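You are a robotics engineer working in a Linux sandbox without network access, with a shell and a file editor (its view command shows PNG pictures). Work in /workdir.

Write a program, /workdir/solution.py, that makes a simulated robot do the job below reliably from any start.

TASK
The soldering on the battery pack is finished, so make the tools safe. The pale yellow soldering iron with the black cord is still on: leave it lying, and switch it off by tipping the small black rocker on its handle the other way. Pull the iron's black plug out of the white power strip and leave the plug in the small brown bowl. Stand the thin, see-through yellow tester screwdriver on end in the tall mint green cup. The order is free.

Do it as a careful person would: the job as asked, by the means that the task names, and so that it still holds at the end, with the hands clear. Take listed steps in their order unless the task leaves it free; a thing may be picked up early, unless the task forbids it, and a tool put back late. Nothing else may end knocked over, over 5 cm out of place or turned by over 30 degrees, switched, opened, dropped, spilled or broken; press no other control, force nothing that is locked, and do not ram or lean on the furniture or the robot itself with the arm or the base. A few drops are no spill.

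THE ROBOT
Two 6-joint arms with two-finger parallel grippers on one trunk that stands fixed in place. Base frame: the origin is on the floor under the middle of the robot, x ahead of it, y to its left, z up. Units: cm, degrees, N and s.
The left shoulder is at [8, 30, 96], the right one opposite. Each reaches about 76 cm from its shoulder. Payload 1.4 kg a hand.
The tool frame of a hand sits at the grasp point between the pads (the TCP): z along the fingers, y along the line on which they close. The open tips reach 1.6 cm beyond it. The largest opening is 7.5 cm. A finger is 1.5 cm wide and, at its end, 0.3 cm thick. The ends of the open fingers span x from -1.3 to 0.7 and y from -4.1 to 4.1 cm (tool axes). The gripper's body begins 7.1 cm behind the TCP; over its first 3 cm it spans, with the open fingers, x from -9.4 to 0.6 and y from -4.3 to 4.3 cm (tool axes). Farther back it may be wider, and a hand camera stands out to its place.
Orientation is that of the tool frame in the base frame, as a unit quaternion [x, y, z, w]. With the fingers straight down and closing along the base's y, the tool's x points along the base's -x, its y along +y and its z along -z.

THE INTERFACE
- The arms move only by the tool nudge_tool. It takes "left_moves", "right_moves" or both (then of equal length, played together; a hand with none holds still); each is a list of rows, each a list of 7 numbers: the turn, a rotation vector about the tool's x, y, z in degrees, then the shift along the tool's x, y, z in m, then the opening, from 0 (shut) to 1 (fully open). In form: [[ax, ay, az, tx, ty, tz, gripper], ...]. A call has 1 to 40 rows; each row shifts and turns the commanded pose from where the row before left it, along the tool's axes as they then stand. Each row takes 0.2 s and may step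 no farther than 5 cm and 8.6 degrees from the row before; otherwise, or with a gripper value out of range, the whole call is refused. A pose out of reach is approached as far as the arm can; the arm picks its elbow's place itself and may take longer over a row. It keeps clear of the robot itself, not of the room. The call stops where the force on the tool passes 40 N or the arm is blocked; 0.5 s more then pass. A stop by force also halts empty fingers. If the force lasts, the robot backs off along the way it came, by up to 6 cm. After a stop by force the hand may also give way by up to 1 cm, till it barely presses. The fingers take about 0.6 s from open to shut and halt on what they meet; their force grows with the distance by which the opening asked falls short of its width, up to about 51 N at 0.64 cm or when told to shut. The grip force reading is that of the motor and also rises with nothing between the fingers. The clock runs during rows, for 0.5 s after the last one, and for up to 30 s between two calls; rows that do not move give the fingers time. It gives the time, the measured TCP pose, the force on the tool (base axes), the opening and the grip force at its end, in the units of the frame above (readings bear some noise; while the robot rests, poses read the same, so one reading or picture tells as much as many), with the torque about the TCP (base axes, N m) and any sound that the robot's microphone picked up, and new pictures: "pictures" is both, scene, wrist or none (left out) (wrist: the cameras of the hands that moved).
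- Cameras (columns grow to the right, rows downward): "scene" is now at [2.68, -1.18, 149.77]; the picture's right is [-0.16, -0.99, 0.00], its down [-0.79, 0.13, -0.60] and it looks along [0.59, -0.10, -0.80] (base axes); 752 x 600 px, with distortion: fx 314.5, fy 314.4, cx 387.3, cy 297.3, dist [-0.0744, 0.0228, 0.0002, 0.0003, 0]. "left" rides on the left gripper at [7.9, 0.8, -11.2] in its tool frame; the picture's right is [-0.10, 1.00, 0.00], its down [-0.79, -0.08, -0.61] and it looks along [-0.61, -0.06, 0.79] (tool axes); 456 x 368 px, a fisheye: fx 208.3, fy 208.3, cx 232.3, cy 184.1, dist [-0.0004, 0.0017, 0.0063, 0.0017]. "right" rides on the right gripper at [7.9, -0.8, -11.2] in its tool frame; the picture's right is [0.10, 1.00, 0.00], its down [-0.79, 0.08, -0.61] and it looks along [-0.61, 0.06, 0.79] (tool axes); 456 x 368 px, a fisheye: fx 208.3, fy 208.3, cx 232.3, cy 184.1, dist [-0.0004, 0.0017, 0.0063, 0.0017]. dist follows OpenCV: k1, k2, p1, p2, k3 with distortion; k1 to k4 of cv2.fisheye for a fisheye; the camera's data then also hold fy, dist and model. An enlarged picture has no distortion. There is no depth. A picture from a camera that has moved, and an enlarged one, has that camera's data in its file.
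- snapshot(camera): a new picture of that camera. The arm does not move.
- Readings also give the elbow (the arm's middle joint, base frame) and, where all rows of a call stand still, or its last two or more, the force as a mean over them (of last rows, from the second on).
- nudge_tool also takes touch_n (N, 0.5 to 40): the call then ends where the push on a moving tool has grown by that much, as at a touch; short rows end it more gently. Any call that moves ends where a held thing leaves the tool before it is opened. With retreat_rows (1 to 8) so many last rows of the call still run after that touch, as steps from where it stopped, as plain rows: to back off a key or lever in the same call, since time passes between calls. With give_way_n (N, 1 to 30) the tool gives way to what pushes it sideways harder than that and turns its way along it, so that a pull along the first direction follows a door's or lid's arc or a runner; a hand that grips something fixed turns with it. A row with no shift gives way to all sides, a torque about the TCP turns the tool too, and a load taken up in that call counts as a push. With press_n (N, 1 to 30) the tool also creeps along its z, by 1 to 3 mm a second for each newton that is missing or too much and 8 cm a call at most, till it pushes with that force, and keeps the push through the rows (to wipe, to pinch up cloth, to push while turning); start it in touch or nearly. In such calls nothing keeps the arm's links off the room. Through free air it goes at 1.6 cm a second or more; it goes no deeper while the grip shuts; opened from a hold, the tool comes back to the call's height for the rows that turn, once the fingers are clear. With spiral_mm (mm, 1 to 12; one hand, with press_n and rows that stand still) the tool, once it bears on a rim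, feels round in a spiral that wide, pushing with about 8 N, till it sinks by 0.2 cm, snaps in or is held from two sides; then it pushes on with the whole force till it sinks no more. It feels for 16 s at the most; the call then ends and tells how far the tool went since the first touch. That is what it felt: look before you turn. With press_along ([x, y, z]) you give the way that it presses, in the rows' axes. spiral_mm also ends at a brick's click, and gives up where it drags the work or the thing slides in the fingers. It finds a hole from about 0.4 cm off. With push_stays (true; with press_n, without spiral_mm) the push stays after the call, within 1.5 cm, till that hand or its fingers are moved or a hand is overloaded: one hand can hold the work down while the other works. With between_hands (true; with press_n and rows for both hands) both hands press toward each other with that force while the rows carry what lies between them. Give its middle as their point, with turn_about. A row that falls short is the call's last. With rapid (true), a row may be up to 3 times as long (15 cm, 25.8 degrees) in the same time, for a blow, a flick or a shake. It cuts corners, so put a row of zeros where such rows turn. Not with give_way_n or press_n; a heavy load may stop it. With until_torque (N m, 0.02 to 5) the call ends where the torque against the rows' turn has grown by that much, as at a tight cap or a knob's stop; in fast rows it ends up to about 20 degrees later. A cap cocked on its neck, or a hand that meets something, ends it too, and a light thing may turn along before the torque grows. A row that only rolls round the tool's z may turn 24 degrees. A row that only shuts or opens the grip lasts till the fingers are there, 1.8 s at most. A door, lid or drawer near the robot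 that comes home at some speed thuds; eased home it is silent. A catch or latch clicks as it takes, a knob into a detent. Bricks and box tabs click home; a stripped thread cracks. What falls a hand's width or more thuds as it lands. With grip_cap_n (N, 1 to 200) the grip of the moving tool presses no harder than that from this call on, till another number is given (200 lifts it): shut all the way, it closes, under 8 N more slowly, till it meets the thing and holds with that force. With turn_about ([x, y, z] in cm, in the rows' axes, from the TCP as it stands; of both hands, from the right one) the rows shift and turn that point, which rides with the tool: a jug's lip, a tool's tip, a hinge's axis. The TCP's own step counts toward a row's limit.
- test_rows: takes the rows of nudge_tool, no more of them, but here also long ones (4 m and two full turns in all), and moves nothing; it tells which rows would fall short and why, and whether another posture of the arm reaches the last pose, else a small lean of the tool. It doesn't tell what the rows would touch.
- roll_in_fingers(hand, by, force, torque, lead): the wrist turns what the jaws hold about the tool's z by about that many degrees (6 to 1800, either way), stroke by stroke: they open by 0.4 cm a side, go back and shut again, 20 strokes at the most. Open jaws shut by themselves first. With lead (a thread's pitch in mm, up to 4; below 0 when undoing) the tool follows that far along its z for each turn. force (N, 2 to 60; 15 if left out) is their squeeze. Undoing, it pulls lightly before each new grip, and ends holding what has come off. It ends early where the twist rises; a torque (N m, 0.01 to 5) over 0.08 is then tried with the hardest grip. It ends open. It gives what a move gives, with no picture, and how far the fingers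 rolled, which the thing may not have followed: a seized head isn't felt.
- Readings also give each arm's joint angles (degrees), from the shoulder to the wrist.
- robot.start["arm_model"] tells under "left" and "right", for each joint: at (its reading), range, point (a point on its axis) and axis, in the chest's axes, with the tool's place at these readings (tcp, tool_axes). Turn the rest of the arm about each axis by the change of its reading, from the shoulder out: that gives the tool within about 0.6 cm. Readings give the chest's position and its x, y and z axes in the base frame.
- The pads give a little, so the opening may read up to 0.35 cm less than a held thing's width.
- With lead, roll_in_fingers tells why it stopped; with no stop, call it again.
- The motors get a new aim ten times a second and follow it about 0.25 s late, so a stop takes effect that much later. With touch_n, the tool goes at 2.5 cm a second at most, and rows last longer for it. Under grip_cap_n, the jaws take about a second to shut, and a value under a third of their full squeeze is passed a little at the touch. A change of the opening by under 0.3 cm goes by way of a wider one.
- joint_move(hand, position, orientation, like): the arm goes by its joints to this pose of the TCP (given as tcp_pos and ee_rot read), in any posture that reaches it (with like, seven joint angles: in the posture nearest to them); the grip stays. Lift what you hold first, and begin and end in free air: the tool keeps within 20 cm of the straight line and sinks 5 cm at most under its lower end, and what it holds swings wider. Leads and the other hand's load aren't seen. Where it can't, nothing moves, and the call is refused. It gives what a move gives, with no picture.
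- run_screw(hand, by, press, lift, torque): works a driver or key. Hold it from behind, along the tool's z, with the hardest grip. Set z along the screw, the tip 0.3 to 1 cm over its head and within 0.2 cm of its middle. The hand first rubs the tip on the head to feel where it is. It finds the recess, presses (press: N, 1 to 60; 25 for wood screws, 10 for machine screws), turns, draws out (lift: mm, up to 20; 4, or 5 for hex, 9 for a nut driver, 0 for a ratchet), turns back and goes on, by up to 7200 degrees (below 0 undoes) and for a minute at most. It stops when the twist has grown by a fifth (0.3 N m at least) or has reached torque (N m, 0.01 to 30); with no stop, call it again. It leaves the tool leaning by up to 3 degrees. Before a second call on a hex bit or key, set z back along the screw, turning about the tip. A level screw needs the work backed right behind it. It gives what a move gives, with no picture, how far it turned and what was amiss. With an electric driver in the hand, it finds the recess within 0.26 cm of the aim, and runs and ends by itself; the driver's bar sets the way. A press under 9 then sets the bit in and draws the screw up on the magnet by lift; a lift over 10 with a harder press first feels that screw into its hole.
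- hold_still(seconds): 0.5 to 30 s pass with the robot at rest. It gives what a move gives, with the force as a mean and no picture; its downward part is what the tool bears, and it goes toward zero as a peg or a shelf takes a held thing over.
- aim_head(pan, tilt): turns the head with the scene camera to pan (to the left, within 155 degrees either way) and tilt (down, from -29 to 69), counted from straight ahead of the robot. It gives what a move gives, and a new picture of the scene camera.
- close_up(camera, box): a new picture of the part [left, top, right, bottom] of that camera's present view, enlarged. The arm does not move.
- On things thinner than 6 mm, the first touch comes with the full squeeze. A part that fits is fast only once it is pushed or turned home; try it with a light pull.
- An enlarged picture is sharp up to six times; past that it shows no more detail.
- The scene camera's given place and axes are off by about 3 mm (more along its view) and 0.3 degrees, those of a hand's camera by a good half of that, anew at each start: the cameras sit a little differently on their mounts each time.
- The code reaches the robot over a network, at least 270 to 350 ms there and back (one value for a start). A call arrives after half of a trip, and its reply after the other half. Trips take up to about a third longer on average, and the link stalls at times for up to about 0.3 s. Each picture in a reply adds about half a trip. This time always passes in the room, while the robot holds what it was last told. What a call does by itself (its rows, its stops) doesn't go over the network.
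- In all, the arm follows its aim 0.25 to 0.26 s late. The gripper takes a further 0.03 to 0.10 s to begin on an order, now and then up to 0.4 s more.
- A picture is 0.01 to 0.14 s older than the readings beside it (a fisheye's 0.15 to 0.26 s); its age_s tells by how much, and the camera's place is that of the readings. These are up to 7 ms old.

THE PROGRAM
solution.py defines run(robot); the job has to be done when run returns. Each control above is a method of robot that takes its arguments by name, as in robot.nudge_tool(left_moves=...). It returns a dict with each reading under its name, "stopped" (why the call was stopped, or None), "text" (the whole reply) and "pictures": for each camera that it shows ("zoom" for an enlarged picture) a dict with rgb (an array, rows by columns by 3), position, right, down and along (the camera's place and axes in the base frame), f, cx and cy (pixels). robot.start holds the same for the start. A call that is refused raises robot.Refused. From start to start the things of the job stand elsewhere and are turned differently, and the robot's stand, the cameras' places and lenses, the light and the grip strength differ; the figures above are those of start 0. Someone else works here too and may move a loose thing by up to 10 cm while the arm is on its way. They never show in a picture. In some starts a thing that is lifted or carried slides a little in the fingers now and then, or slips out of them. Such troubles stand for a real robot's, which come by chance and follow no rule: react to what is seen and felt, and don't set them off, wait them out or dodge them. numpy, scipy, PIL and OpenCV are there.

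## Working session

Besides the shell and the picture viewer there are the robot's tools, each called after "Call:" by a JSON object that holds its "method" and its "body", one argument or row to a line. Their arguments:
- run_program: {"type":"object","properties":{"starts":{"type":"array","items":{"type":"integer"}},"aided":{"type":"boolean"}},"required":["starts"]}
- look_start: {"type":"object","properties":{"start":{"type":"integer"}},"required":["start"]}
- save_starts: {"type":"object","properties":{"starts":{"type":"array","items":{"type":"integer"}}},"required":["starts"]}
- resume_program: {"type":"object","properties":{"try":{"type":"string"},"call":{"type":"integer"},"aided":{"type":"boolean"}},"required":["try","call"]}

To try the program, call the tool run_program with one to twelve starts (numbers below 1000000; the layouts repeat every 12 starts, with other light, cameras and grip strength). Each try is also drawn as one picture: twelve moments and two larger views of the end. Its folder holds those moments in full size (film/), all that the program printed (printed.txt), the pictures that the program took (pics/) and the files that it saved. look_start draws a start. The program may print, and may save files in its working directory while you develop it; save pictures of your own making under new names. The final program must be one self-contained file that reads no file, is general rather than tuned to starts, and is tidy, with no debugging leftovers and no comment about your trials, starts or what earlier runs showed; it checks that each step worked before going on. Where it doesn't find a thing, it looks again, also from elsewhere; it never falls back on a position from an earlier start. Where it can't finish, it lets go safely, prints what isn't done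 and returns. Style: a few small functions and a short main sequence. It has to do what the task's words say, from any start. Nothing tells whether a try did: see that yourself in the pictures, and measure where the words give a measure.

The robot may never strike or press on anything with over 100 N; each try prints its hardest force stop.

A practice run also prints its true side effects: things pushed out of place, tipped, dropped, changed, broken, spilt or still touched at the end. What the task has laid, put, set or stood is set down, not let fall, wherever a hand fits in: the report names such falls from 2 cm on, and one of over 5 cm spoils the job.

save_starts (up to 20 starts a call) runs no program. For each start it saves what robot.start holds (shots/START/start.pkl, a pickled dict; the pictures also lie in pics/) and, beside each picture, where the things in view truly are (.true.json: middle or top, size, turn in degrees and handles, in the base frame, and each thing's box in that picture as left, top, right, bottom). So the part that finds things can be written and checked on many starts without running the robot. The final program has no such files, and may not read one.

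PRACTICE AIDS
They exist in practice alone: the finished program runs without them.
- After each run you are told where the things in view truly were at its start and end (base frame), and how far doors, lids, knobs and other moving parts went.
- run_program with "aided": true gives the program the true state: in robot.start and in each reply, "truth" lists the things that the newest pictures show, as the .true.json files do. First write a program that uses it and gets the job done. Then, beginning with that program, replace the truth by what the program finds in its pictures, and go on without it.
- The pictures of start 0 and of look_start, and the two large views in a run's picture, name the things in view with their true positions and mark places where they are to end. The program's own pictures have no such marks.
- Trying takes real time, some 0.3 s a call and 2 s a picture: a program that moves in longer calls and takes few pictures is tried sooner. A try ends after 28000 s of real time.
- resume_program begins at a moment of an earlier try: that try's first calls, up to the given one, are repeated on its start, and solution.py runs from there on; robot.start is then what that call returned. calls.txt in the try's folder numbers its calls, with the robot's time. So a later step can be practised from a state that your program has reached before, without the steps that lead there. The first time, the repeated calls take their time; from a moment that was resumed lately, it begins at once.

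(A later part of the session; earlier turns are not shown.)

Call:
{"method": "run_program", "body": {
  "starts": [168,169,170,171,172,173,174,175,176,177,178,179],
  "aided": true
}}

```text
start 168: the program ran to its end; ended at 264 s after 124 calls; force stops 0; side effects: none; picture: runs/018_start168/film.png
truly, at the start (base frame, cm): iron switch middle [35.5, -6.4, 77.3], turned to 12.0 degrees (shut -12.0, open 12.0); iron plug middle [69.5, -40.5, 79.6], turned -90.0 degrees; brown scrap bowl middle [61.3, -20.1, 76.4], turned 178.0 degrees; neon mains tester middle [47.3, 8.1, 75.7], turned -85.0 degrees; mint pen cup middle [54.3, -7.7, 79.6], turned 177.0 degrees; yellow balance wire middle [32.8, 19.0, 79.5]; grey power lead middle [40.9, 24.1, 77.9]; tweezers leg middle [33.7, 28.7, 75.4], turned to -0.0 degrees (shut 0.0, open 5.0); work lamp head middle [56.2, 29.3, 91.9], turned to -0.0 degrees (shut -35.0, open 35.0); red power lead middle [27.5, 16.2, 79.0]; steel tweezers middle [33.7, 30.1, 75.4], turned -69.0 degrees; bare battery pack middle [34.7, 17.4, 77.3], turned -106.0 degrees; solder wire middle [46.3, 24.2, 78.0]; battery case lid middle [45.2, 32.2, 76.5], turned 88.0 degrees; glue gun cord middle [44.8, 35.2, 75.1]; soldering iron middle [37.8, -1.7, 76.0], turned -118.0 degrees
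truly, at the end (base frame, cm): iron switch middle [35.5, -6.4, 77.3], turned to 12.0 degrees (shut -12.0, open 12.0); iron plug middle [61.4, -19.7, 77.0], turned -175.0 degrees; brown scrap bowl middle [60.7, -19.6, 76.4], turned 167.0 degrees; neon mains tester middle [47.3, 8.1, 75.7], turned -85.0 degrees; mint pen cup middle [54.3, -7.7, 79.6], turned 177.0 degrees; black spare knob middle [41.6, 51.6, 78.5], turned to -0.0 degrees (shut -135.0, open 135.0); grey spare knob middle [41.6, 49.0, 78.5], turned to -0.0 degrees (shut -135.0, open 135.0); test bulb middle [52.1, 55.4, 87.6], turned -88.0 degrees; bulb-limited socket middle [46.2, 54.7, 80.5], turned -88.0 degrees; direct socket middle [46.4, 48.2, 80.5], turned -88.0 degrees; mains test box middle [48.4, 52.2, 79.6], turned -88.0 degrees; finished battery pack middle [40.0, -52.0, 78.6], turned -80.0 degrees; finished battery pack middle [43.0, -65.0, 78.6], turned -104.0 degrees; steel tweezers middle [33.7, 30.1, 75.4], turned -69.0 degrees; glue gun plug middle [48.4, 38.7, 75.8], turned -98.0 degrees; tweezers leg middle [33.7, 28.7, 75.4], turned to -0.0 degrees (shut 0.0, open 5.0)
truly, parts that move: iron switch turns from -12 (shut) to 12 (open) degrees: 12 at the start, 12 to 12 on the way, 12 at the end; tweezers leg turns from 0 (shut) to 5 (open) degrees: -0 at the start, -0 to -0 on the way, -0 at the end; work lamp head turns from -35 (shut) to 35 (open) degrees: -0 at the start, -0 to -0 on the way, -0 at the end; black spare knob turns from -135 (shut) to 135 (open) degrees: -0 at the start, -0 to -0 on the way, -0 at the end; grey spare knob turns from -135 (shut) to 135 (open) degrees: -0 at the start, -0 to -0 on the way, -0 at the end; power strip switch turns from -12 (shut)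 to 12 (open) degrees: 12 at the start, 12 to 12 on the way, 12 at the end; glue gun trigger turns from 0 (shut) to 20 (open) degrees: -0 at the start, -0 to -0 on the way, -0 at the end
unplug: test slip
unplug: the fingers missed it
Not done: switching the iron off
Done: leaving its plug in the bowl
Not done: standing the tester in the cup

start 169: the program ran to its end; ended at 180 s after 83 calls; force stops 0; side effects: none; picture: runs/018_start169/film.png
truly, at the start (base frame, cm): iron switch middle [30.5, -6.4, 77.3], turned to 12.0 degrees (shut -12.0, open 12.0); iron plug middle [64.5, -40.5, 79.6], turned -90.0 degrees; brown scrap bowl middle [57.7, -29.6, 76.4], turned -137.0 degrees; neon mains tester middle [41.3, 9.4, 75.7], turned -81.0 degrees; mint pen cup middle [46.7, -10.6, 79.6], turned 135.0 degrees; work lamp head middle [51.2, 29.3, 91.9], turned to -0.0 degrees (shut -35.0, open 35.0); yellow balance wire middle [27.8, 19.0, 79.5]; grey power lead middle [35.9, 24.1, 77.9]; white balance wire middle [27.2, 16.5, 79.7]; steel tweezers middle [28.7, 30.1, 75.4], turned -69.0 degrees; tweezers leg middle [28.7, 28.7, 75.4], turned to -0.0 degrees (shut 0.0, open 5.0); solder wire middle [41.3, 24.2, 78.0]; red power lead middle [22.5, 16.2, 79.0]; bare battery pack middle [29.7, 17.4, 77.3], turned -106.0 degrees; battery case lid middle [40.2, 32.2, 76.5], turned 88.0 degrees; pink wire offcut middle [37.1, 25.0, 75.1]
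truly, at the end (base frame, cm): iron switch middle [30.5, -6.4, 77.3], turned to 12.0 degrees (shut -12.0, open 12.0); iron plug middle [58.5, -31.4, 77.1], turned -163.0 degrees; brown scrap bowl middle [57.7, -29.6, 76.4], turned -137.0 degrees; neon mains tester middle [41.3, 9.4, 75.7], turned -81.0 degrees; mint pen cup middle [46.7, -10.6, 79.6], turned 135.0 degrees; test bulb middle [47.1, 55.4, 87.6], turned -88.0 degrees; black spare knob middle [36.6, 51.6, 78.5], turned to -0.0 degrees (shut -135.0, open 135.0); grey spare knob middle [36.6, 49.0, 78.5], turned to -0.0 degrees (shut -135.0, open 135.0); bulb-limited socket middle [41.2, 54.7, 80.5], turned -88.0 degrees; direct socket middle [41.4, 48.2, 80.5], turned -88.0 degrees; mains test box middle [43.4, 52.2, 79.6], turned -88.0 degrees; finished battery pack middle [35.0, -52.0, 78.6], turned -80.0 degrees; finished battery pack middle [38.0, -65.0, 78.6], turned -104.0 degrees; 5 volt power module middle [58.5, 54.7, 90.2], turned -90.0 degrees; glue gun plug middle [43.4, 38.7, 75.8], turned -98.0 degrees; glue gun cord middle [39.8, 35.2, 75.1]
truly, parts that move: iron switch turns from -12 (shut) to 12 (open) degrees: 12 at the start, 12 to 12 on the way, 12 at the end; work lamp head turns from -35 (shut) to 35 (open) degrees: -0 at the start, -0 to -0 on the way, -0 at the end; tweezers leg turns from 0 (shut) to 5 (open) degrees: -0 at the start, -0 to -0 on the way, -0 at the end; black spare knob turns from -135 (shut) to 135 (open) degrees: -0 at the start, -0 to -0 on the way, -0 at the end; grey spare knob turns from -135 (shut) to 135 (open) degrees: -0 at the start, -0 to -0 on the way, -0 at the end; power strip switch turns from -12 (shut) to 12 (open) degrees: 12 at the start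, 12 to 12 on the way, 12 at the end; glue gun trigger turns from 0 (shut) to 20 (open) degrees: -0 at the start, -0 to -0 on the way, -0 at the end
unplug: the fingers missed it
unplug: test slip
Not done: switching the iron off
Done: leaving its plug in the bowl
Not done: standing the tester in the cup

start 170: the program ran to its end; ended at 177 s after 88 calls; force stops 0; side effects: none; picture: runs/018_start170/film.png
truly, at the start (base frame, cm): iron switch middle [35.5, -6.4, 77.3], turned to 12.0 degrees (shut -12.0, open 12.0); iron plug middle [69.5, -40.5, 79.6], turned -90.0 degrees; brown scrap bowl middle [55.2, -32.5, 76.4], turned 74.0 degrees; neon mains tester middle [46.3, 9.4, 75.7], turned -81.0 degrees; mint pen cup middle [55.0, -11.6, 79.6], turned 162.0 degrees; white balance wire middle [32.2, 16.5, 79.7]; red power lead middle [27.5, 16.2, 79.0]; grey power lead middle [40.9, 24.1, 77.9]; tweezers leg middle [33.7, 28.7, 75.4], turned to -0.0 degrees (shut 0.0, open 5.0); steel tweezers middle [33.7, 30.1, 75.4], turned -69.0 degrees; work lamp head middle [56.2, 29.3, 91.9], turned to -0.0 degrees (shut -35.0, open 35.0); bare battery pack middle [34.7, 17.4, 77.3], turned -106.0 degrees; solder wire middle [46.3, 24.2, 78.0]; pink wire offcut middle [42.1, 25.0, 75.1]; battery case lid middle [45.2, 32.2, 76.5], turned 88.0 degrees; glue gun cord middle [44.8, 35.2, 75.1]
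truly, at the end (base frame, cm): iron switch middle [35.5, -6.4, 77.3], turned to 12.0 degrees (shut -12.0, open 12.0); iron plug middle [53.5, -30.8, 77.3], turned -40.0 degrees; brown scrap bowl middle [55.1, -32.5, 76.4], turned 75.0 degrees; neon mains tester middle [46.3, 9.4, 75.7], turned -81.0 degrees; mint pen cup middle [55.0, -11.6, 79.6], turned 162.0 degrees; black spare knob middle [41.6, 51.6, 78.5], turned to -0.0 degrees (shut -135.0, open 135.0); grey spare knob middle [41.6, 49.0, 78.5], turned to -0.0 degrees (shut -135.0, open 135.0); test bulb middle [52.1, 55.4, 87.6], turned -88.0 degrees; bulb-limited socket middle [46.2, 54.7, 80.5], turned -88.0 degrees; direct socket middle [46.4, 48.2, 80.5], turned -88.0 degrees; finished battery pack middle [40.0, -52.0, 78.6], turned -80.0 degrees; mains test box middle [48.4, 52.2, 79.6], turned -88.0 degrees; finished battery pack middle [43.0, -65.0, 78.6], turned -104.0 degrees; glue gun plug middle [48.4, 38.7, 75.8], turned -98.0 degrees; steel tweezers middle [33.7, 30.1, 75.4], turned -69.0 degrees; tweezers leg middle [33.7, 28.7, 75.4], turned to -0.0 degrees (shut 0.0, open 5.0)
truly, parts that move: iron switch turns from -12 (shut) to 12 (open) degrees: 12 at the start, 12 to 12 on the way, 12 at the end; tweezers leg turns from 0 (shut) to 5 (open) degrees: -0 at the start, -0 to -0 on the way, -0 at the end; work lamp head turns from -35 (shut) to 35 (open) degrees: -0 at the start, -0 to -0 on the way, -0 at the end; black spare knob turns from -135 (shut) to 135 (open) degrees: -0 at the start, -0 to -0 on the way, -0 at the end; grey spare knob turns from -135 (shut) to 135 (open) degrees: -0 at the start, -0 to -0 on the way, -0 at the end; power strip switch turns from -12 (shut) to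 12 (open) degrees: 12 at the start, 12 to 12 on the way, 12 at the end
unplug: test slip
unplug: the fingers missed it
Not done: switching the iron off
Done: leaving its plug in the bowl
Not done: standing the tester in the cup

start 171: the program ran to its end; ended at 139 s after 68 calls; force stops 0; side effects: none; picture: runs/018_start171/film.png
truly, at the start (base frame, cm): iron switch middle [35.5, -6.4, 77.3], turned to 12.0 degrees (shut -12.0, open 12.0); iron plug middle [69.5, -40.5, 79.6], turned -90.0 degrees; brown scrap bowl middle [69.2, -29.9, 76.4], turned -33.0 degrees; neon mains tester middle [46.3, 9.4, 75.7], turned -81.0 degrees; mint pen cup middle [54.5, -17.6, 79.6], turned -63.0 degrees; white balance wire middle [32.2, 16.5, 79.7]; work lamp head middle [56.2, 29.3, 91.9], turned to -0.0 degrees (shut -35.0, open 35.0); grey power lead middle [40.9, 24.1, 77.9]; tweezers leg middle [33.7, 28.7, 75.4], turned to -0.0 degrees (shut 0.0, open 5.0); steel tweezers middle [33.7, 30.1, 75.4], turned -69.0 degrees; red power lead middle [27.5, 16.2, 79.0]; bare battery pack middle [34.7, 17.4, 77.3], turned -106.0 degrees; battery case lid middle [45.2, 32.2, 76.5], turned 88.0 degrees; glue gun cord middle [44.8, 35.2, 75.1]; solder spool middle [47.5, 24.0, 76.3], turned -90.0 degrees; direct socket middle [46.4, 48.2, 80.5], turned -88.0 degrees
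truly, at the end (base frame, cm): iron switch middle [35.5, -6.4, 77.3], turned to 12.0 degrees (shut -12.0, open 12.0); iron plug middle [69.2, -29.8, 78.2], turned -99.0 degrees; brown scrap bowl middle [69.2, -29.9, 76.4], turned -33.0 degrees; neon mains tester middle [46.3, 9.4, 75.7], turned -81.0 degrees; mint pen cup middle [54.5, -17.6, 79.6], turned -63.0 degrees; black spare knob middle [41.6, 51.6, 78.5], turned to -0.0 degrees (shut -135.0, open 135.0); grey spare knob middle [41.6, 49.0, 78.5], turned to -0.0 degrees (shut -135.0, open 135.0); test bulb middle [52.1, 55.4, 87.6], turned -88.0 degrees; bulb-limited socket middle [46.2, 54.7, 80.5], turned -88.0 degrees; direct socket middle [46.4, 48.2, 80.5], turned -88.0 degrees; mains test box middle [48.4, 52.2, 79.6], turned -88.0 degrees; steel tweezers middle [33.7, 30.1, 75.4], turned -69.0 degrees; tweezers leg middle [33.7, 28.7, 75.4], turned to -0.0 degrees (shut 0.0, open 5.0); glue gun cord middle [44.8, 35.2, 75.1]; glue gun plug middle [48.4, 38.7, 75.8], turned -98.0 degrees; finished battery pack middle [40.0, -52.0, 78.6], turned -80.0 degrees
truly, parts that move: iron switch turns from -12 (shut) to 12 (open) degrees: 12 at the start, 12 to 12 on the way, 12 at the end; work lamp head turns from -35 (shut) to 35 (open) degrees: -0 at the start, -0 to -0 on the way, -0 at the end; tweezers leg turns from 0 (shut) to 5 (open) degrees: -0 at the start, -0 to -0 on the way, -0 at the end; black spare knob turns from -135 (shut) to 135 (open) degrees: -0 at the start, -0 to -0 on the way, -0 at the end; grey spare knob turns from -135 (shut) to 135 (open) degrees: -0 at the start, -0 to -0 on the way, -0 at the end; power strip switch turns from -12 (shut) to 12 (open) degrees: 12 at the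 start, 12 to 12 on the way, 12 at the end; glue gun trigger turns from 0 (shut) to 20 (open) degrees: -0 at the start, -0 to -0 on the way, -0 at the end
unplug: test slip
Not done: switching the iron off
Done: leaving its plug in the bowl
Not done: standing the tester in the cup

start 172: the program ran to its end; ended at 134 s after 63 calls; force stops 0; side effects: none; picture: runs/018_start172/film.png
truly, at the start (base frame, cm): iron switch middle [35.5, -1.4, 77.3], turned to 12.0 degrees (shut -12.0, open 12.0); iron plug middle [69.5, -35.5, 79.6], turned -90.0 degrees; brown scrap bowl middle [67.6, -21.4, 76.4], turned 12.0 degrees; neon mains tester middle [46.3, 14.4, 75.7], turned -81.0 degrees; mint pen cup middle [56.2, -2.5, 79.6], turned 158.0 degrees; yellow balance wire middle [32.8, 24.0, 79.5]; white balance wire middle [32.2, 21.5, 79.7]; red power lead middle [27.5, 21.2, 79.0]; grey power lead middle [40.9, 29.1, 77.9]; bare battery pack middle [34.7, 22.4, 77.3], turned -106.0 degrees; tweezers leg middle [33.7, 33.7, 75.4], turned to -0.0 degrees (shut 0.0, open 5.0); work lamp head middle [56.2, 34.3, 91.9], turned to -0.0 degrees (shut -35.0, open 35.0); steel tweezers middle [33.7, 35.1, 75.4], turned -69.0 degrees; solder wire middle [46.3, 29.2, 78.0]; pink wire offcut middle [42.1, 30.0, 75.1]; solder spool middle [47.5, 29.0, 76.3], turned -90.0 degrees
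truly, at the end (base frame, cm): iron switch middle [35.5, -1.4, 77.3], turned to 12.0 degrees (shut -12.0, open 12.0); iron plug middle [67.6, -20.9, 76.9], turned -124.0 degrees; brown scrap bowl middle [67.6, -21.4, 76.4], turned 12.0 degrees; neon mains tester middle [46.3, 14.4, 75.7], turned -81.0 degrees; mint pen cup middle [56.2, -2.5, 79.6], turned 158.0 degrees; grey spare knob middle [41.6, 54.0, 78.5], turned to -0.0 degrees (shut -135.0, open 135.0); black spare knob middle [41.6, 56.6, 78.5], turned to -0.0 degrees (shut -135.0, open 135.0); direct socket middle [46.4, 53.2, 80.5], turned -88.0 degrees; test bulb middle [52.1, 60.4, 87.6], turned -88.0 degrees; bulb-limited socket middle [46.2, 59.7, 80.5], turned -88.0 degrees; steel tweezers middle [33.7, 35.1, 75.4], turned -69.0 degrees; tweezers leg middle [33.7, 33.7, 75.4], turned to -0.0 degrees (shut 0.0, open 5.0); mains test box middle [48.4, 57.2, 79.6], turned -88.0 degrees; glue gun cord middle [44.8, 40.2, 75.1]; glue gun plug middle [48.4, 43.7, 75.8], turned -98.0 degrees; work lamp head middle [56.2, 34.3, 91.9], turned to -0.0 degrees (shut -35.0, open 35.0)
truly, parts that move: iron switch turns from -12 (shut) to 12 (open) degrees: 12 at the start, 12 to 12 on the way, 12 at the end; tweezers leg turns from 0 (shut) to 5 (open) degrees: -0 at the start, -0 to -0 on the way, -0 at the end; work lamp head turns from -35 (shut) to 35 (open) degrees: -0 at the start, -0 to -0 on the way, -0 at the end; grey spare knob turns from -135 (shut) to 135 (open) degrees: -0 at the start, -0 to -0 on the way, -0 at the end; black spare knob turns from -135 (shut) to 135 (open) degrees: -0 at the start, -0 to -0 on the way, -0 at the end; power strip switch turns from -12 (shut) to 12 (open) degrees: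 12 at the start, 12 to 12 on the way, 12 at the end; glue gun trigger turns from 0 (shut) to 20 (open) degrees: -0 at the start, -0 to -0 on the way, -0 at the end
unplug: test slip
Not done: switching the iron off
Done: leaving its plug in the bowl
Not done: standing the tester in the cup

start 173: the program ran to its end; ended at 285 s after 147 calls; force stops 0; side effects: none; picture: runs/018_start173/film.png
truly, at the start (base frame, cm): iron switch middle [35.5, -6.4, 77.3], turned to 12.0 degrees (shut -12.0, open 12.0); iron plug middle [69.5, -40.5, 79.6], turned -90.0 degrees; brown scrap bowl middle [56.8, -24.0, 76.4], turned -58.0 degrees; neon mains tester middle [46.3, 9.4, 75.7], turned -81.0 degrees; mint pen cup middle [59.8, -11.5, 79.6], turned 122.0 degrees; grey power lead middle [40.9, 24.1, 77.9]; work lamp head middle [56.2, 29.3, 91.9], turned to -0.0 degrees (shut -35.0, open 35.0); red power lead middle [27.5, 16.2, 79.0]; tweezers leg middle [33.7, 28.7, 75.4], turned to -0.0 degrees (shut 0.0, open 5.0); steel tweezers middle [33.7, 30.1, 75.4], turned -69.0 degrees; bare battery pack middle [34.7, 17.4, 77.3], turned -106.0 degrees; battery case lid middle [45.2, 32.2, 76.5], turned 88.0 degrees; glue gun cord middle [44.8, 35.2, 75.1]; solder spool middle [47.5, 24.0, 76.3], turned -90.0 degrees; grey spare knob middle [41.6, 49.0, 78.5], turned to -0.0 degrees (shut -135.0, open 135.0); direct socket middle [46.4, 48.2, 80.5], turned -88.0 degrees
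truly, at the end (base frame, cm): iron switch middle [35.4, -6.4, 77.3], turned to 12.0 degrees (shut -12.0, open 12.0); iron plug middle [57.3, -24.7, 77.3], turned -155.0 degrees; brown scrap bowl middle [56.4, -22.7, 76.6], turned -52.0 degrees; neon mains tester middle [46.3, 9.4, 75.7], turned -81.0 degrees; mint pen cup middle [59.8, -11.5, 79.6], turned 122.0 degrees; black spare knob middle [41.6, 51.6, 78.5], turned to -0.0 degrees (shut -135.0, open 135.0); grey spare knob middle [41.6, 49.0, 78.5], turned to -0.0 degrees (shut -135.0, open 135.0); test bulb middle [52.1, 55.4, 87.6], turned -88.0 degrees; bulb-limited socket middle [46.2, 54.7, 80.5], turned -88.0 degrees; direct socket middle [46.4, 48.2, 80.5], turned -88.0 degrees; mains test box middle [48.4, 52.2, 79.6], turned -88.0 degrees; finished battery pack middle [40.0, -52.0, 78.6], turned -80.0 degrees; finished battery pack middle [43.0, -65.0, 78.6], turned -104.0 degrees; steel tweezers middle [33.7, 30.1, 75.4], turned -69.0 degrees; glue gun plug middle [48.4, 38.7, 75.8], turned -98.0 degrees; tweezers leg middle [33.7, 28.7, 75.4], turned to -0.0 degrees (shut 0.0, open 5.0)
truly, parts that move: iron switch turns from -12 (shut) to 12 (open) degrees: 12 at the start, 12 to 12 on the way, 12 at the end; work lamp head turns from -35 (shut) to 35 (open) degrees: -0 at the start, -0 to -0 on the way, -0 at the end; tweezers leg turns from 0 (shut) to 5 (open) degrees: -0 at the start, -0 to -0 on the way, -0 at the end; grey spare knob turns from -135 (shut) to 135 (open) degrees: -0 at the start, -0 to -0 on the way, -0 at the end; black spare knob turns from -135 (shut) to 135 (open) degrees: -0 at the start, -0 to -0 on the way, -0 at the end; power strip switch turns from -12 (shut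) to 12 (open) degrees: 12 at the start, 12 to 12 on the way, 12 at the end; glue gun trigger turns from 0 (shut) to 20 (open) degrees: -0 at the start, -0 to -0 on the way, -0 at the end; test box switch turns from -12 (shut) to 12 (open) degrees: 12 at the start, 12 to 12 on the way, 12 at the end
unplug: test slip
unplug: it does not come to rest over its place
unplug: the bowl is not to be seen
unplug: the bowl is not to be seen
Not done: switching the iron off
Done: leaving its plug in the bowl
Not done: standing the tester in the cup

start 174: the program ran to its end; ended at 142 s after 67 calls; force stops 0; side effects: none; picture: runs/018_start174/film.png
truly, at the start (base frame, cm): iron switch middle [40.5, -11.4, 77.3], turned to 12.0 degrees (shut -12.0, open 12.0); iron plug middle [74.5, -45.5, 79.6], turned -90.0 degrees; brown scrap bowl middle [74.0, -36.5, 76.4], turned 86.0 degrees; neon mains tester middle [53.3, 5.5, 75.7], turned -84.0 degrees; mint pen cup middle [61.6, -22.5, 79.6], turned 85.0 degrees; yellow balance wire middle [37.8, 14.0, 79.5]; tweezers leg middle [38.7, 23.7, 75.4], turned to -0.0 degrees (shut 0.0, open 5.0); steel tweezers middle [38.7, 25.1, 75.4], turned -69.0 degrees; white balance wire middle [37.2, 11.5, 79.7]; red power lead middle [32.5, 11.2, 79.0]; grey power lead middle [45.9, 19.1, 77.9]; bare battery pack middle [39.7, 12.4, 77.3], turned -106.0 degrees; grey spare knob middle [46.6, 44.0, 78.5], turned to -0.0 degrees (shut -135.0, open 135.0); work lamp head middle [61.2, 24.4, 91.9], turned to -0.0 degrees (shut -35.0, open 35.0); direct socket middle [51.4, 43.2, 80.5], turned -88.0 degrees; black spare knob middle [46.5, 46.6, 78.5], turned to -0.0 degrees (shut -135.0, open 135.0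)
truly, at the end (base frame, cm): iron switch middle [40.5, -11.4, 77.3], turned to 12.0 degrees (shut -12.0, open 12.0); iron plug middle [72.8, -37.7, 76.8], turned -43.0 degrees; brown scrap bowl middle [73.2, -37.0, 76.4], turned 94.0 degrees; neon mains tester middle [53.3, 5.5, 75.7], turned -84.0 degrees; mint pen cup middle [61.6, -22.5, 79.6], turned 85.0 degrees; black spare knob middle [46.5, 46.6, 78.5], turned to -0.0 degrees (shut -135.0, open 135.0); grey spare knob middle [46.6, 44.0, 78.5], turned to -0.0 degrees (shut -135.0, open 135.0); bulb-limited socket middle [51.2, 49.7, 80.5], turned -88.0 degrees; test bulb middle [57.0, 50.4, 87.6], turned -88.0 degrees; direct socket middle [51.4, 43.2, 80.5], turned -88.0 degrees; finished battery pack middle [45.0, -57.0, 78.6], turned -80.0 degrees; mains test box middle [53.4, 47.2, 79.6], turned -88.0 degrees; red half case middle [45.0, -47.8, 76.0], turned -87.0 degrees; finished battery pack middle [48.0, -70.0, 78.6], turned -104.0 degrees; tweezers leg middle [38.7, 23.7, 75.4], turned to -0.0 degrees (shut 0.0, open 5.0); steel tweezers middle [38.7, 25.1, 75.4], turned -69.0 degrees
truly, parts that move: iron switch turns from -12 (shut) to 12 (open) degrees: 12 at the start, 12 to 12 on the way, 12 at the end; tweezers leg turns from 0 (shut) to 5 (open) degrees: -0 at the start, -0 to -0 on the way, -0 at the end; grey spare knob turns from -135 (shut) to 135 (open) degrees: -0 at the start, -0 to -0 on the way, -0 at the end; work lamp head turns from -35 (shut) to 35 (open) degrees: -0 at the start, -0 to -0 on the way, -0 at the end; black spare knob turns from -135 (shut) to 135 (open) degrees: -0 at the start, -0 to -0 on the way, -0 at the end; power strip switch turns from -12 (shut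) to 12 (open) degrees: 12 at the start, 12 to 12 on the way, 12 at the end; glue gun trigger turns from 0 (shut) to 20 (open) degrees: -0 at the start, -0 to -0 on the way, -0 at the end
unplug: test slip
Not done: switching the iron off
Done: leaving its plug in the bowl
Not done: standing the tester in the cup

start 175: the program ran to its end; ended at 129 s after 64 calls; force stops 0; side effects: none; picture: runs/018_start175/film.png
truly, at the start (base frame, cm): iron switch middle [40.5, -11.4, 77.3], turned to 12.0 degrees (shut -12.0, open 12.0); iron plug middle [74.5, -45.5, 79.6], turned -90.0 degrees; brown scrap bowl middle [63.7, -31.9, 76.4], turned -37.0 degrees; neon mains tester middle [51.3, 4.4, 75.7], turned -81.0 degrees; mint pen cup middle [59.7, -11.4, 79.6], turned 86.0 degrees; tweezers leg middle [38.7, 23.7, 75.4], turned to -0.0 degrees (shut 0.0, open 5.0); steel tweezers middle [38.7, 25.1, 75.4], turned -69.0 degrees; red power lead middle [32.5, 11.2, 79.0]; grey power lead middle [45.9, 19.1, 77.9]; grey spare knob middle [46.6, 44.0, 78.5], turned to -0.0 degrees (shut -135.0, open 135.0); bare battery pack middle [39.7, 12.4, 77.3], turned -106.0 degrees; work lamp head middle [61.2, 24.4, 91.9], turned to -0.0 degrees (shut -35.0, open 35.0); direct socket middle [51.4, 43.2, 80.5], turned -88.0 degrees; black spare knob middle [46.5, 46.6, 78.5], turned to -0.0 degrees (shut -135.0, open 135.0); battery case lid middle [50.2, 27.2, 76.5], turned 88.0 degrees; glue gun cord middle [49.8, 30.2, 75.1]
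truly, at the end (base frame, cm): iron switch middle [40.5, -11.4, 77.3], turned to 12.0 degrees (shut -12.0, open 12.0); iron plug middle [64.8, -32.5, 76.8], turned -114.0 degrees; brown scrap bowl middle [63.7, -31.9, 76.4], turned -37.0 degrees; neon mains tester middle [51.3, 4.4, 75.7], turned -81.0 degrees; mint pen cup middle [59.7, -11.4, 79.6], turned 86.0 degrees; black spare knob middle [46.5, 46.6, 78.5], turned to -0.0 degrees (shut -135.0, open 135.0); grey spare knob middle [46.6, 44.0, 78.5], turned to -0.0 degrees (shut -135.0, open 135.0); bulb-limited socket middle [51.2, 49.7, 80.5], turned -88.0 degrees; test bulb middle [57.0, 50.4, 87.6], turned -88.0 degrees; direct socket middle [51.4, 43.2, 80.5], turned -88.0 degrees; finished battery pack middle [45.0, -57.0, 78.6], turned -80.0 degrees; mains test box middle [53.4, 47.2, 79.6], turned -88.0 degrees; red half case middle [45.0, -47.8, 76.0], turned -87.0 degrees; finished battery pack middle [48.0, -70.0, 78.6], turned -104.0 degrees; tweezers leg middle [38.7, 23.7, 75.4], turned to -0.0 degrees (shut 0.0, open 5.0); steel tweezers middle [38.7, 25.1, 75.4], turned -69.0 degrees
truly, parts that move: iron switch turns from -12 (shut) to 12 (open) degrees: 12 at the start, 12 to 12 on the way, 12 at the end; tweezers leg turns from 0 (shut) to 5 (open) degrees: -0 at the start, -0 to -0 on the way, -0 at the end; grey spare knob turns from -135 (shut) to 135 (open) degrees: -0 at the start, -0 to -0 on the way, -0 at the end; work lamp head turns from -35 (shut) to 35 (open) degrees: -0 at the start, -0 to -0 on the way, -0 at the end; black spare knob turns from -135 (shut) to 135 (open) degrees: -0 at the start, -0 to -0 on the way, -0 at the end; power strip switch turns from -12 (shut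) to 12 (open) degrees: 12 at the start, 12 to 12 on the way, 12 at the end; glue gun trigger turns from 0 (shut) to 20 (open) degrees: -0 at the start, -0 to -0 on the way, -0 at the end
unplug: test slip
Not done: switching the iron off
Done: leaving its plug in the bowl
Not done: standing the tester in the cup

start 176: the program ran to its end; ended at 189 s after 88 calls; force stops 0; side effects: none; picture: runs/018_start176/film.png
truly, at the start (base frame, cm): iron switch middle [30.5, -6.4, 77.3], turned to 12.0 degrees (shut -12.0, open 12.0); iron plug middle [64.5, -40.5, 79.6], turned -90.0 degrees; brown scrap bowl middle [59.2, -27.6, 76.4], turned -4.0 degrees; neon mains tester middle [41.3, 9.4, 75.7], turned -81.0 degrees; mint pen cup middle [54.0, -15.7, 79.6], turned -93.0 degrees; work lamp head middle [51.2, 29.3, 91.9], turned to -0.0 degrees (shut -35.0, open 35.0); yellow balance wire middle [27.8, 19.0, 79.5]; grey power lead middle [35.9, 24.1, 77.9]; white balance wire middle [27.2, 16.5, 79.7]; steel tweezers middle [28.7, 30.1, 75.4], turned -69.0 degrees; tweezers leg middle [28.7, 28.7, 75.4], turned to -0.0 degrees (shut 0.0, open 5.0); solder wire middle [41.3, 24.2, 78.0]; red power lead middle [22.5, 16.2, 79.0]; bare battery pack middle [29.7, 17.4, 77.3], turned -106.0 degrees; battery case lid middle [40.2, 32.2, 76.5], turned 88.0 degrees; pink wire offcut middle [37.1, 25.0, 75.1]
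truly, at the end (base frame, cm): iron switch middle [30.5, -6.4, 77.3], turned to 12.0 degrees (shut -12.0, open 12.0); iron plug middle [59.9, -26.6, 76.6], turned -123.0 degrees; brown scrap bowl middle [59.2, -27.6, 76.4], turned -4.0 degrees; neon mains tester middle [41.3, 9.4, 75.7], turned -81.0 degrees; mint pen cup middle [54.0, -15.7, 79.6], turned -93.0 degrees; test bulb middle [47.1, 55.4, 87.6], turned -88.0 degrees; black spare knob middle [36.6, 51.6, 78.5], turned to -0.0 degrees (shut -135.0, open 135.0); grey spare knob middle [36.6, 49.0, 78.5], turned to -0.0 degrees (shut -135.0, open 135.0); bulb-limited socket middle [41.2, 54.7, 80.5], turned -88.0 degrees; direct socket middle [41.4, 48.2, 80.5], turned -88.0 degrees; mains test box middle [43.4, 52.2, 79.6], turned -88.0 degrees; finished battery pack middle [35.0, -52.0, 78.6], turned -80.0 degrees; finished battery pack middle [38.0, -65.0, 78.6], turned -104.0 degrees; 5 volt power module middle [58.5, 54.7, 90.2], turned -90.0 degrees; glue gun plug middle [43.4, 38.7, 75.8], turned -98.0 degrees; glue gun cord middle [39.8, 35.2, 75.1]
truly, parts that move: iron switch turns from -12 (shut) to 12 (open) degrees: 12 at the start, 12 to 12 on the way, 12 at the end; work lamp head turns from -35 (shut) to 35 (open) degrees: -0 at the start, -0 to -0 on the way, -0 at the end; tweezers leg turns from 0 (shut) to 5 (open) degrees: -0 at the start, -0 to -0 on the way, -0 at the end; black spare knob turns from -135 (shut) to 135 (open) degrees: -0 at the start, -0 to -0 on the way, -0 at the end; grey spare knob turns from -135 (shut) to 135 (open) degrees: -0 at the start, -0 to -0 on the way, -0 at the end; power strip switch turns from -12 (shut) to 12 (open) degrees: 12 at the start,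 12 to 12 on the way, 12 at the end; glue gun trigger turns from 0 (shut) to 20 (open) degrees: -0 at the start, -0 to -0 on the way, -0 at the end
unplug: test slip
unplug: the fingers missed it
Not done: switching the iron off
Done: leaving its plug in the bowl
Not done: standing the tester in the cup

start 177: the program ran to its end; ended at 294 s after 140 calls; force stops 0; side effects: none; picture: runs/018_start177/film.png
truly, at the start (base frame, cm): iron switch middle [40.5, -6.4, 77.3], turned to 12.0 degrees (shut -12.0, open 12.0); iron plug middle [74.5, -40.5, 79.6], turned -90.0 degrees; brown scrap bowl middle [58.7, -32.1, 76.4], turned 178.0 degrees; neon mains tester middle [51.3, 9.4, 75.7], turned -81.0 degrees; mint pen cup middle [63.6, -7.8, 79.6], turned -137.0 degrees; yellow balance wire middle [37.8, 19.0, 79.5]; white balance wire middle [37.2, 16.5, 79.7]; red power lead middle [32.5, 16.2, 79.0]; tweezers leg middle [38.7, 28.7, 75.4], turned to -0.0 degrees (shut 0.0, open 5.0); steel tweezers middle [38.7, 30.1, 75.4], turned -69.0 degrees; grey power lead middle [45.9, 24.1, 77.9]; bare battery pack middle [39.7, 17.4, 77.3], turned -106.0 degrees; work lamp head middle [61.2, 29.3, 91.9], turned to -0.0 degrees (shut -35.0, open 35.0); pink wire offcut middle [47.1, 25.0, 75.1]; solder wire middle [51.3, 24.2, 78.0]; battery case lid middle [50.2, 32.2, 76.5], turned 88.0 degrees
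truly, at the end (base frame, cm): iron switch middle [40.5, -6.4, 77.3], turned to 12.0 degrees (shut -12.0, open 12.0); iron plug middle [59.2, -32.4, 76.7], turned -8.0 degrees; brown scrap bowl middle [58.7, -32.1, 76.4], turned 179.0 degrees; neon mains tester middle [51.3, 9.4, 75.7], turned -81.0 degrees; mint pen cup middle [63.6, -7.8, 79.6], turned -137.0 degrees; black spare knob middle [46.6, 51.6, 78.5], turned to -0.0 degrees (shut -135.0, open 135.0); grey spare knob middle [46.6, 49.0, 78.5], turned to -0.0 degrees (shut -135.0, open 135.0); bulb-limited socket middle [51.2, 54.7, 80.5], turned -88.0 degrees; direct socket middle [51.4, 48.2, 80.5], turned -88.0 degrees; test bulb middle [57.1, 55.4, 87.6], turned -88.0 degrees; mains test box middle [53.4, 52.2, 79.6], turned -88.0 degrees; tweezers leg middle [38.7, 28.7, 75.4], turned to -0.0 degrees (shut 0.0, open 5.0); steel tweezers middle [38.7, 30.1, 75.4], turned -69.0 degrees; finished battery pack middle [45.0, -52.0, 78.6], turned -80.0 degrees; glue gun cord middle [49.8, 35.2, 75.1]; glue gun plug middle [53.4, 38.7, 75.8], turned -98.0 degrees
truly, parts that move: iron switch turns from -12 (shut) to 12 (open) degrees: 12 at the start, 12 to 12 on the way, 12 at the end; tweezers leg turns from 0 (shut) to 5 (open) degrees: -0 at the start, -0 to -0 on the way, -0 at the end; work lamp head turns from -35 (shut) to 35 (open) degrees: -0 at the start, -0 to -0 on the way, -0 at the end; grey spare knob turns from -135 (shut) to 135 (open) degrees: -0 at the start, -0 to -0 on the way, -0 at the end; black spare knob turns from -135 (shut) to 135 (open) degrees: -0 at the start, -0 to -0 on the way, -0 at the end; power strip switch turns from -12 (shut) to 12 (open) degrees: 12 at the start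, 12 to 12 on the way, 12 at the end; glue gun trigger turns from 0 (shut) to 20 (open) degrees: -0 at the start, -0 to -0 on the way, -0 at the end
unplug: test slip
unplug: the fingers missed it
unplug: the fingers missed it
unplug: the fingers missed it
Not done: switching the iron off
Done: leaving its plug in the bowl
Not done: standing the tester in the cup

start 178: the program ran to its end; ended at 131 s after 62 calls; force stops 0; side effects: none; picture: runs/018_start178/film.png
truly, at the start (base frame, cm): iron switch middle [35.5, -6.4, 77.3], turned to 12.0 degrees (shut -12.0, open 12.0); iron plug middle [69.5, -40.5, 79.6], turned -90.0 degrees; brown scrap bowl middle [64.9, -31.5, 76.4], turned -159.0 degrees; neon mains tester middle [47.8, 6.8, 75.7], turned -99.0 degrees; mint pen cup middle [57.1, -7.8, 79.6], turned -88.0 degrees; yellow balance wire middle [32.8, 19.0, 79.5]; white balance wire middle [32.2, 16.5, 79.7]; tweezers leg middle [33.7, 28.7, 75.4], turned to -0.0 degrees (shut 0.0, open 5.0); grey power lead middle [40.9, 24.1, 77.9]; red power lead middle [27.5, 16.2, 79.0]; steel tweezers middle [33.7, 30.1, 75.4], turned -69.0 degrees; work lamp head middle [56.2, 29.3, 91.9], turned to -0.0 degrees (shut -35.0, open 35.0); bare battery pack middle [34.7, 17.4, 77.3], turned -106.0 degrees; solder wire middle [46.3, 24.2, 78.0]; pink wire offcut middle [42.1, 25.0, 75.1]; battery case lid middle [45.2, 32.2, 76.5], turned 88.0 degrees
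truly, at the end (base frame, cm): iron switch middle [35.5, -6.4, 77.3], turned to 12.0 degrees (shut -12.0, open 12.0); iron plug middle [65.4, -31.3, 78.2], turned -118.0 degrees; brown scrap bowl middle [64.9, -31.5, 76.4], turned -159.0 degrees; neon mains tester middle [47.8, 6.8, 75.7], turned -99.0 degrees; mint pen cup middle [57.1, -7.8, 79.6], turned -88.0 degrees; black spare knob middle [41.6, 51.6, 78.5], turned to -0.0 degrees (shut -135.0, open 135.0); grey spare knob middle [41.6, 49.0, 78.5], turned to -0.0 degrees (shut -135.0, open 135.0); test bulb middle [52.1, 55.4, 87.6], turned -88.0 degrees; bulb-limited socket middle [46.2, 54.7, 80.5], turned -88.0 degrees; direct socket middle [46.4, 48.2, 80.5], turned -88.0 degrees; mains test box middle [48.4, 52.2, 79.6], turned -88.0 degrees; finished battery pack middle [40.0, -52.0, 78.6], turned -80.0 degrees; finished battery pack middle [43.0, -65.0, 78.6], turned -104.0 degrees; glue gun plug middle [48.4, 38.7, 75.8], turned -98.0 degrees; steel tweezers middle [33.7, 30.1, 75.4], turned -69.0 degrees; tweezers leg middle [33.7, 28.7, 75.4], turned to -0.0 degrees (shut 0.0, open 5.0)
truly, parts that move: iron switch turns from -12 (shut) to 12 (open) degrees: 12 at the start, 12 to 12 on the way, 12 at the end; tweezers leg turns from 0 (shut) to 5 (open) degrees: -0 at the start, -0 to -0 on the way, -0 at the end; work lamp head turns from -35 (shut) to 35 (open) degrees: -0 at the start, -0 to -0 on the way, -0 at the end; black spare knob turns from -135 (shut) to 135 (open) degrees: -0 at the start, -0 to -0 on the way, -0 at the end; grey spare knob turns from -135 (shut) to 135 (open) degrees: -0 at the start, -0 to -0 on the way, -0 at the end; power strip switch turns from -12 (shut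) to 12 (open) degrees: 12 at the start, 12 to 12 on the way, 12 at the end
unplug: test slip
Not done: switching the iron off
Done: leaving its plug in the bowl
Not done: standing the tester in the cup

start 179: the program ran to its end; ended at 142 s after 67 calls; force stops 0; side effects: none; picture: runs/018_start179/film.png
truly, at the start (base frame, cm): iron switch middle [35.5, -1.4, 77.3], turned to 12.0 degrees (shut -12.0, open 12.0); iron plug middle [69.5, -35.5, 79.6], turned -90.0 degrees; brown scrap bowl middle [55.4, -17.9, 76.4], turned -161.0 degrees; neon mains tester middle [47.6, 14.3, 75.7], turned -89.0 degrees; mint pen cup middle [62.0, -2.2, 79.6], turned -2.0 degrees; grey power lead middle [40.9, 29.1, 77.9]; solder wire middle [46.3, 29.2, 78.0]; red balance wire middle [33.1, 23.1, 79.8]; yellow balance wire middle [32.8, 24.0, 79.5]; pink wire offcut middle [42.1, 30.0, 75.1]; solder spool middle [47.5, 29.0, 76.3], turned -90.0 degrees; white balance wire middle [32.2, 21.5, 79.7]; bare battery pack middle [34.7, 22.4, 77.3], turned -106.0 degrees; steel tweezers middle [33.7, 35.1, 75.4], turned -69.0 degrees; tweezers leg middle [33.7, 33.7, 75.4], turned to -0.0 degrees (shut 0.0, open 5.0); battery case lid middle [45.2, 37.2, 76.5], turned 88.0 degrees
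truly, at the end (base frame, cm): iron switch middle [35.5, -1.4, 77.3], turned to 12.0 degrees (shut -12.0, open 12.0); iron plug middle [53.5, -18.7, 76.7], turned -65.0 degrees; brown scrap bowl middle [54.0, -18.0, 76.4], turned -159.0 degrees; neon mains tester middle [47.6, 14.3, 75.7], turned -89.0 degrees; mint pen cup middle [62.0, -2.2, 79.6], turned -2.0 degrees; grey spare knob middle [41.6, 54.0, 78.5], turned to -0.0 degrees (shut -135.0, open 135.0); black spare knob middle [41.6, 56.6, 78.5], turned to -0.0 degrees (shut -135.0, open 135.0); direct socket middle [46.4, 53.2, 80.5], turned -88.0 degrees; test bulb middle [52.1, 60.4, 87.6], turned -88.0 degrees; bulb-limited socket middle [46.2, 59.7, 80.5], turned -88.0 degrees; steel tweezers middle [33.7, 35.1, 75.4], turned -69.0 degrees; tweezers leg middle [33.7, 33.7, 75.4], turned to -0.0 degrees (shut 0.0, open 5.0); mains test box middle [48.4, 57.2, 79.6], turned -88.0 degrees; glue gun cord middle [44.8, 40.2, 75.1]; glue gun plug middle [48.4, 43.7, 75.8], turned -98.0 degrees; finished battery pack middle [40.0, -47.0, 78.6], turned -80.0 degrees
truly, parts that move: iron switch turns from -12 (shut) to 12 (open) degrees: 12 at the start, 12 to 12 on the way, 12 at the end; tweezers leg turns from 0 (shut) to 5 (open) degrees: -0 at the start, -0 to -0 on the way, -0 at the end; work lamp head turns from -35 (shut) to 35 (open) degrees: -0 at the start, -0 to -0 on the way, -0 at the end; grey spare knob turns from -135 (shut) to 135 (open) degrees: -0 at the start, -0 to -0 on the way, -0 at the end; black spare knob turns from -135 (shut) to 135 (open) degrees: -0 at the start, -0 to -0 on the way, -0 at the end; power strip switch turns from -12 (shut) to 12 (open) degrees: 12 at the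 start, 12 to 12 on the way, 12 at the end
unplug: test slip
Not done: switching the iron off
Done: leaving its plug in the bowl
Not done: standing the tester in the cup
```

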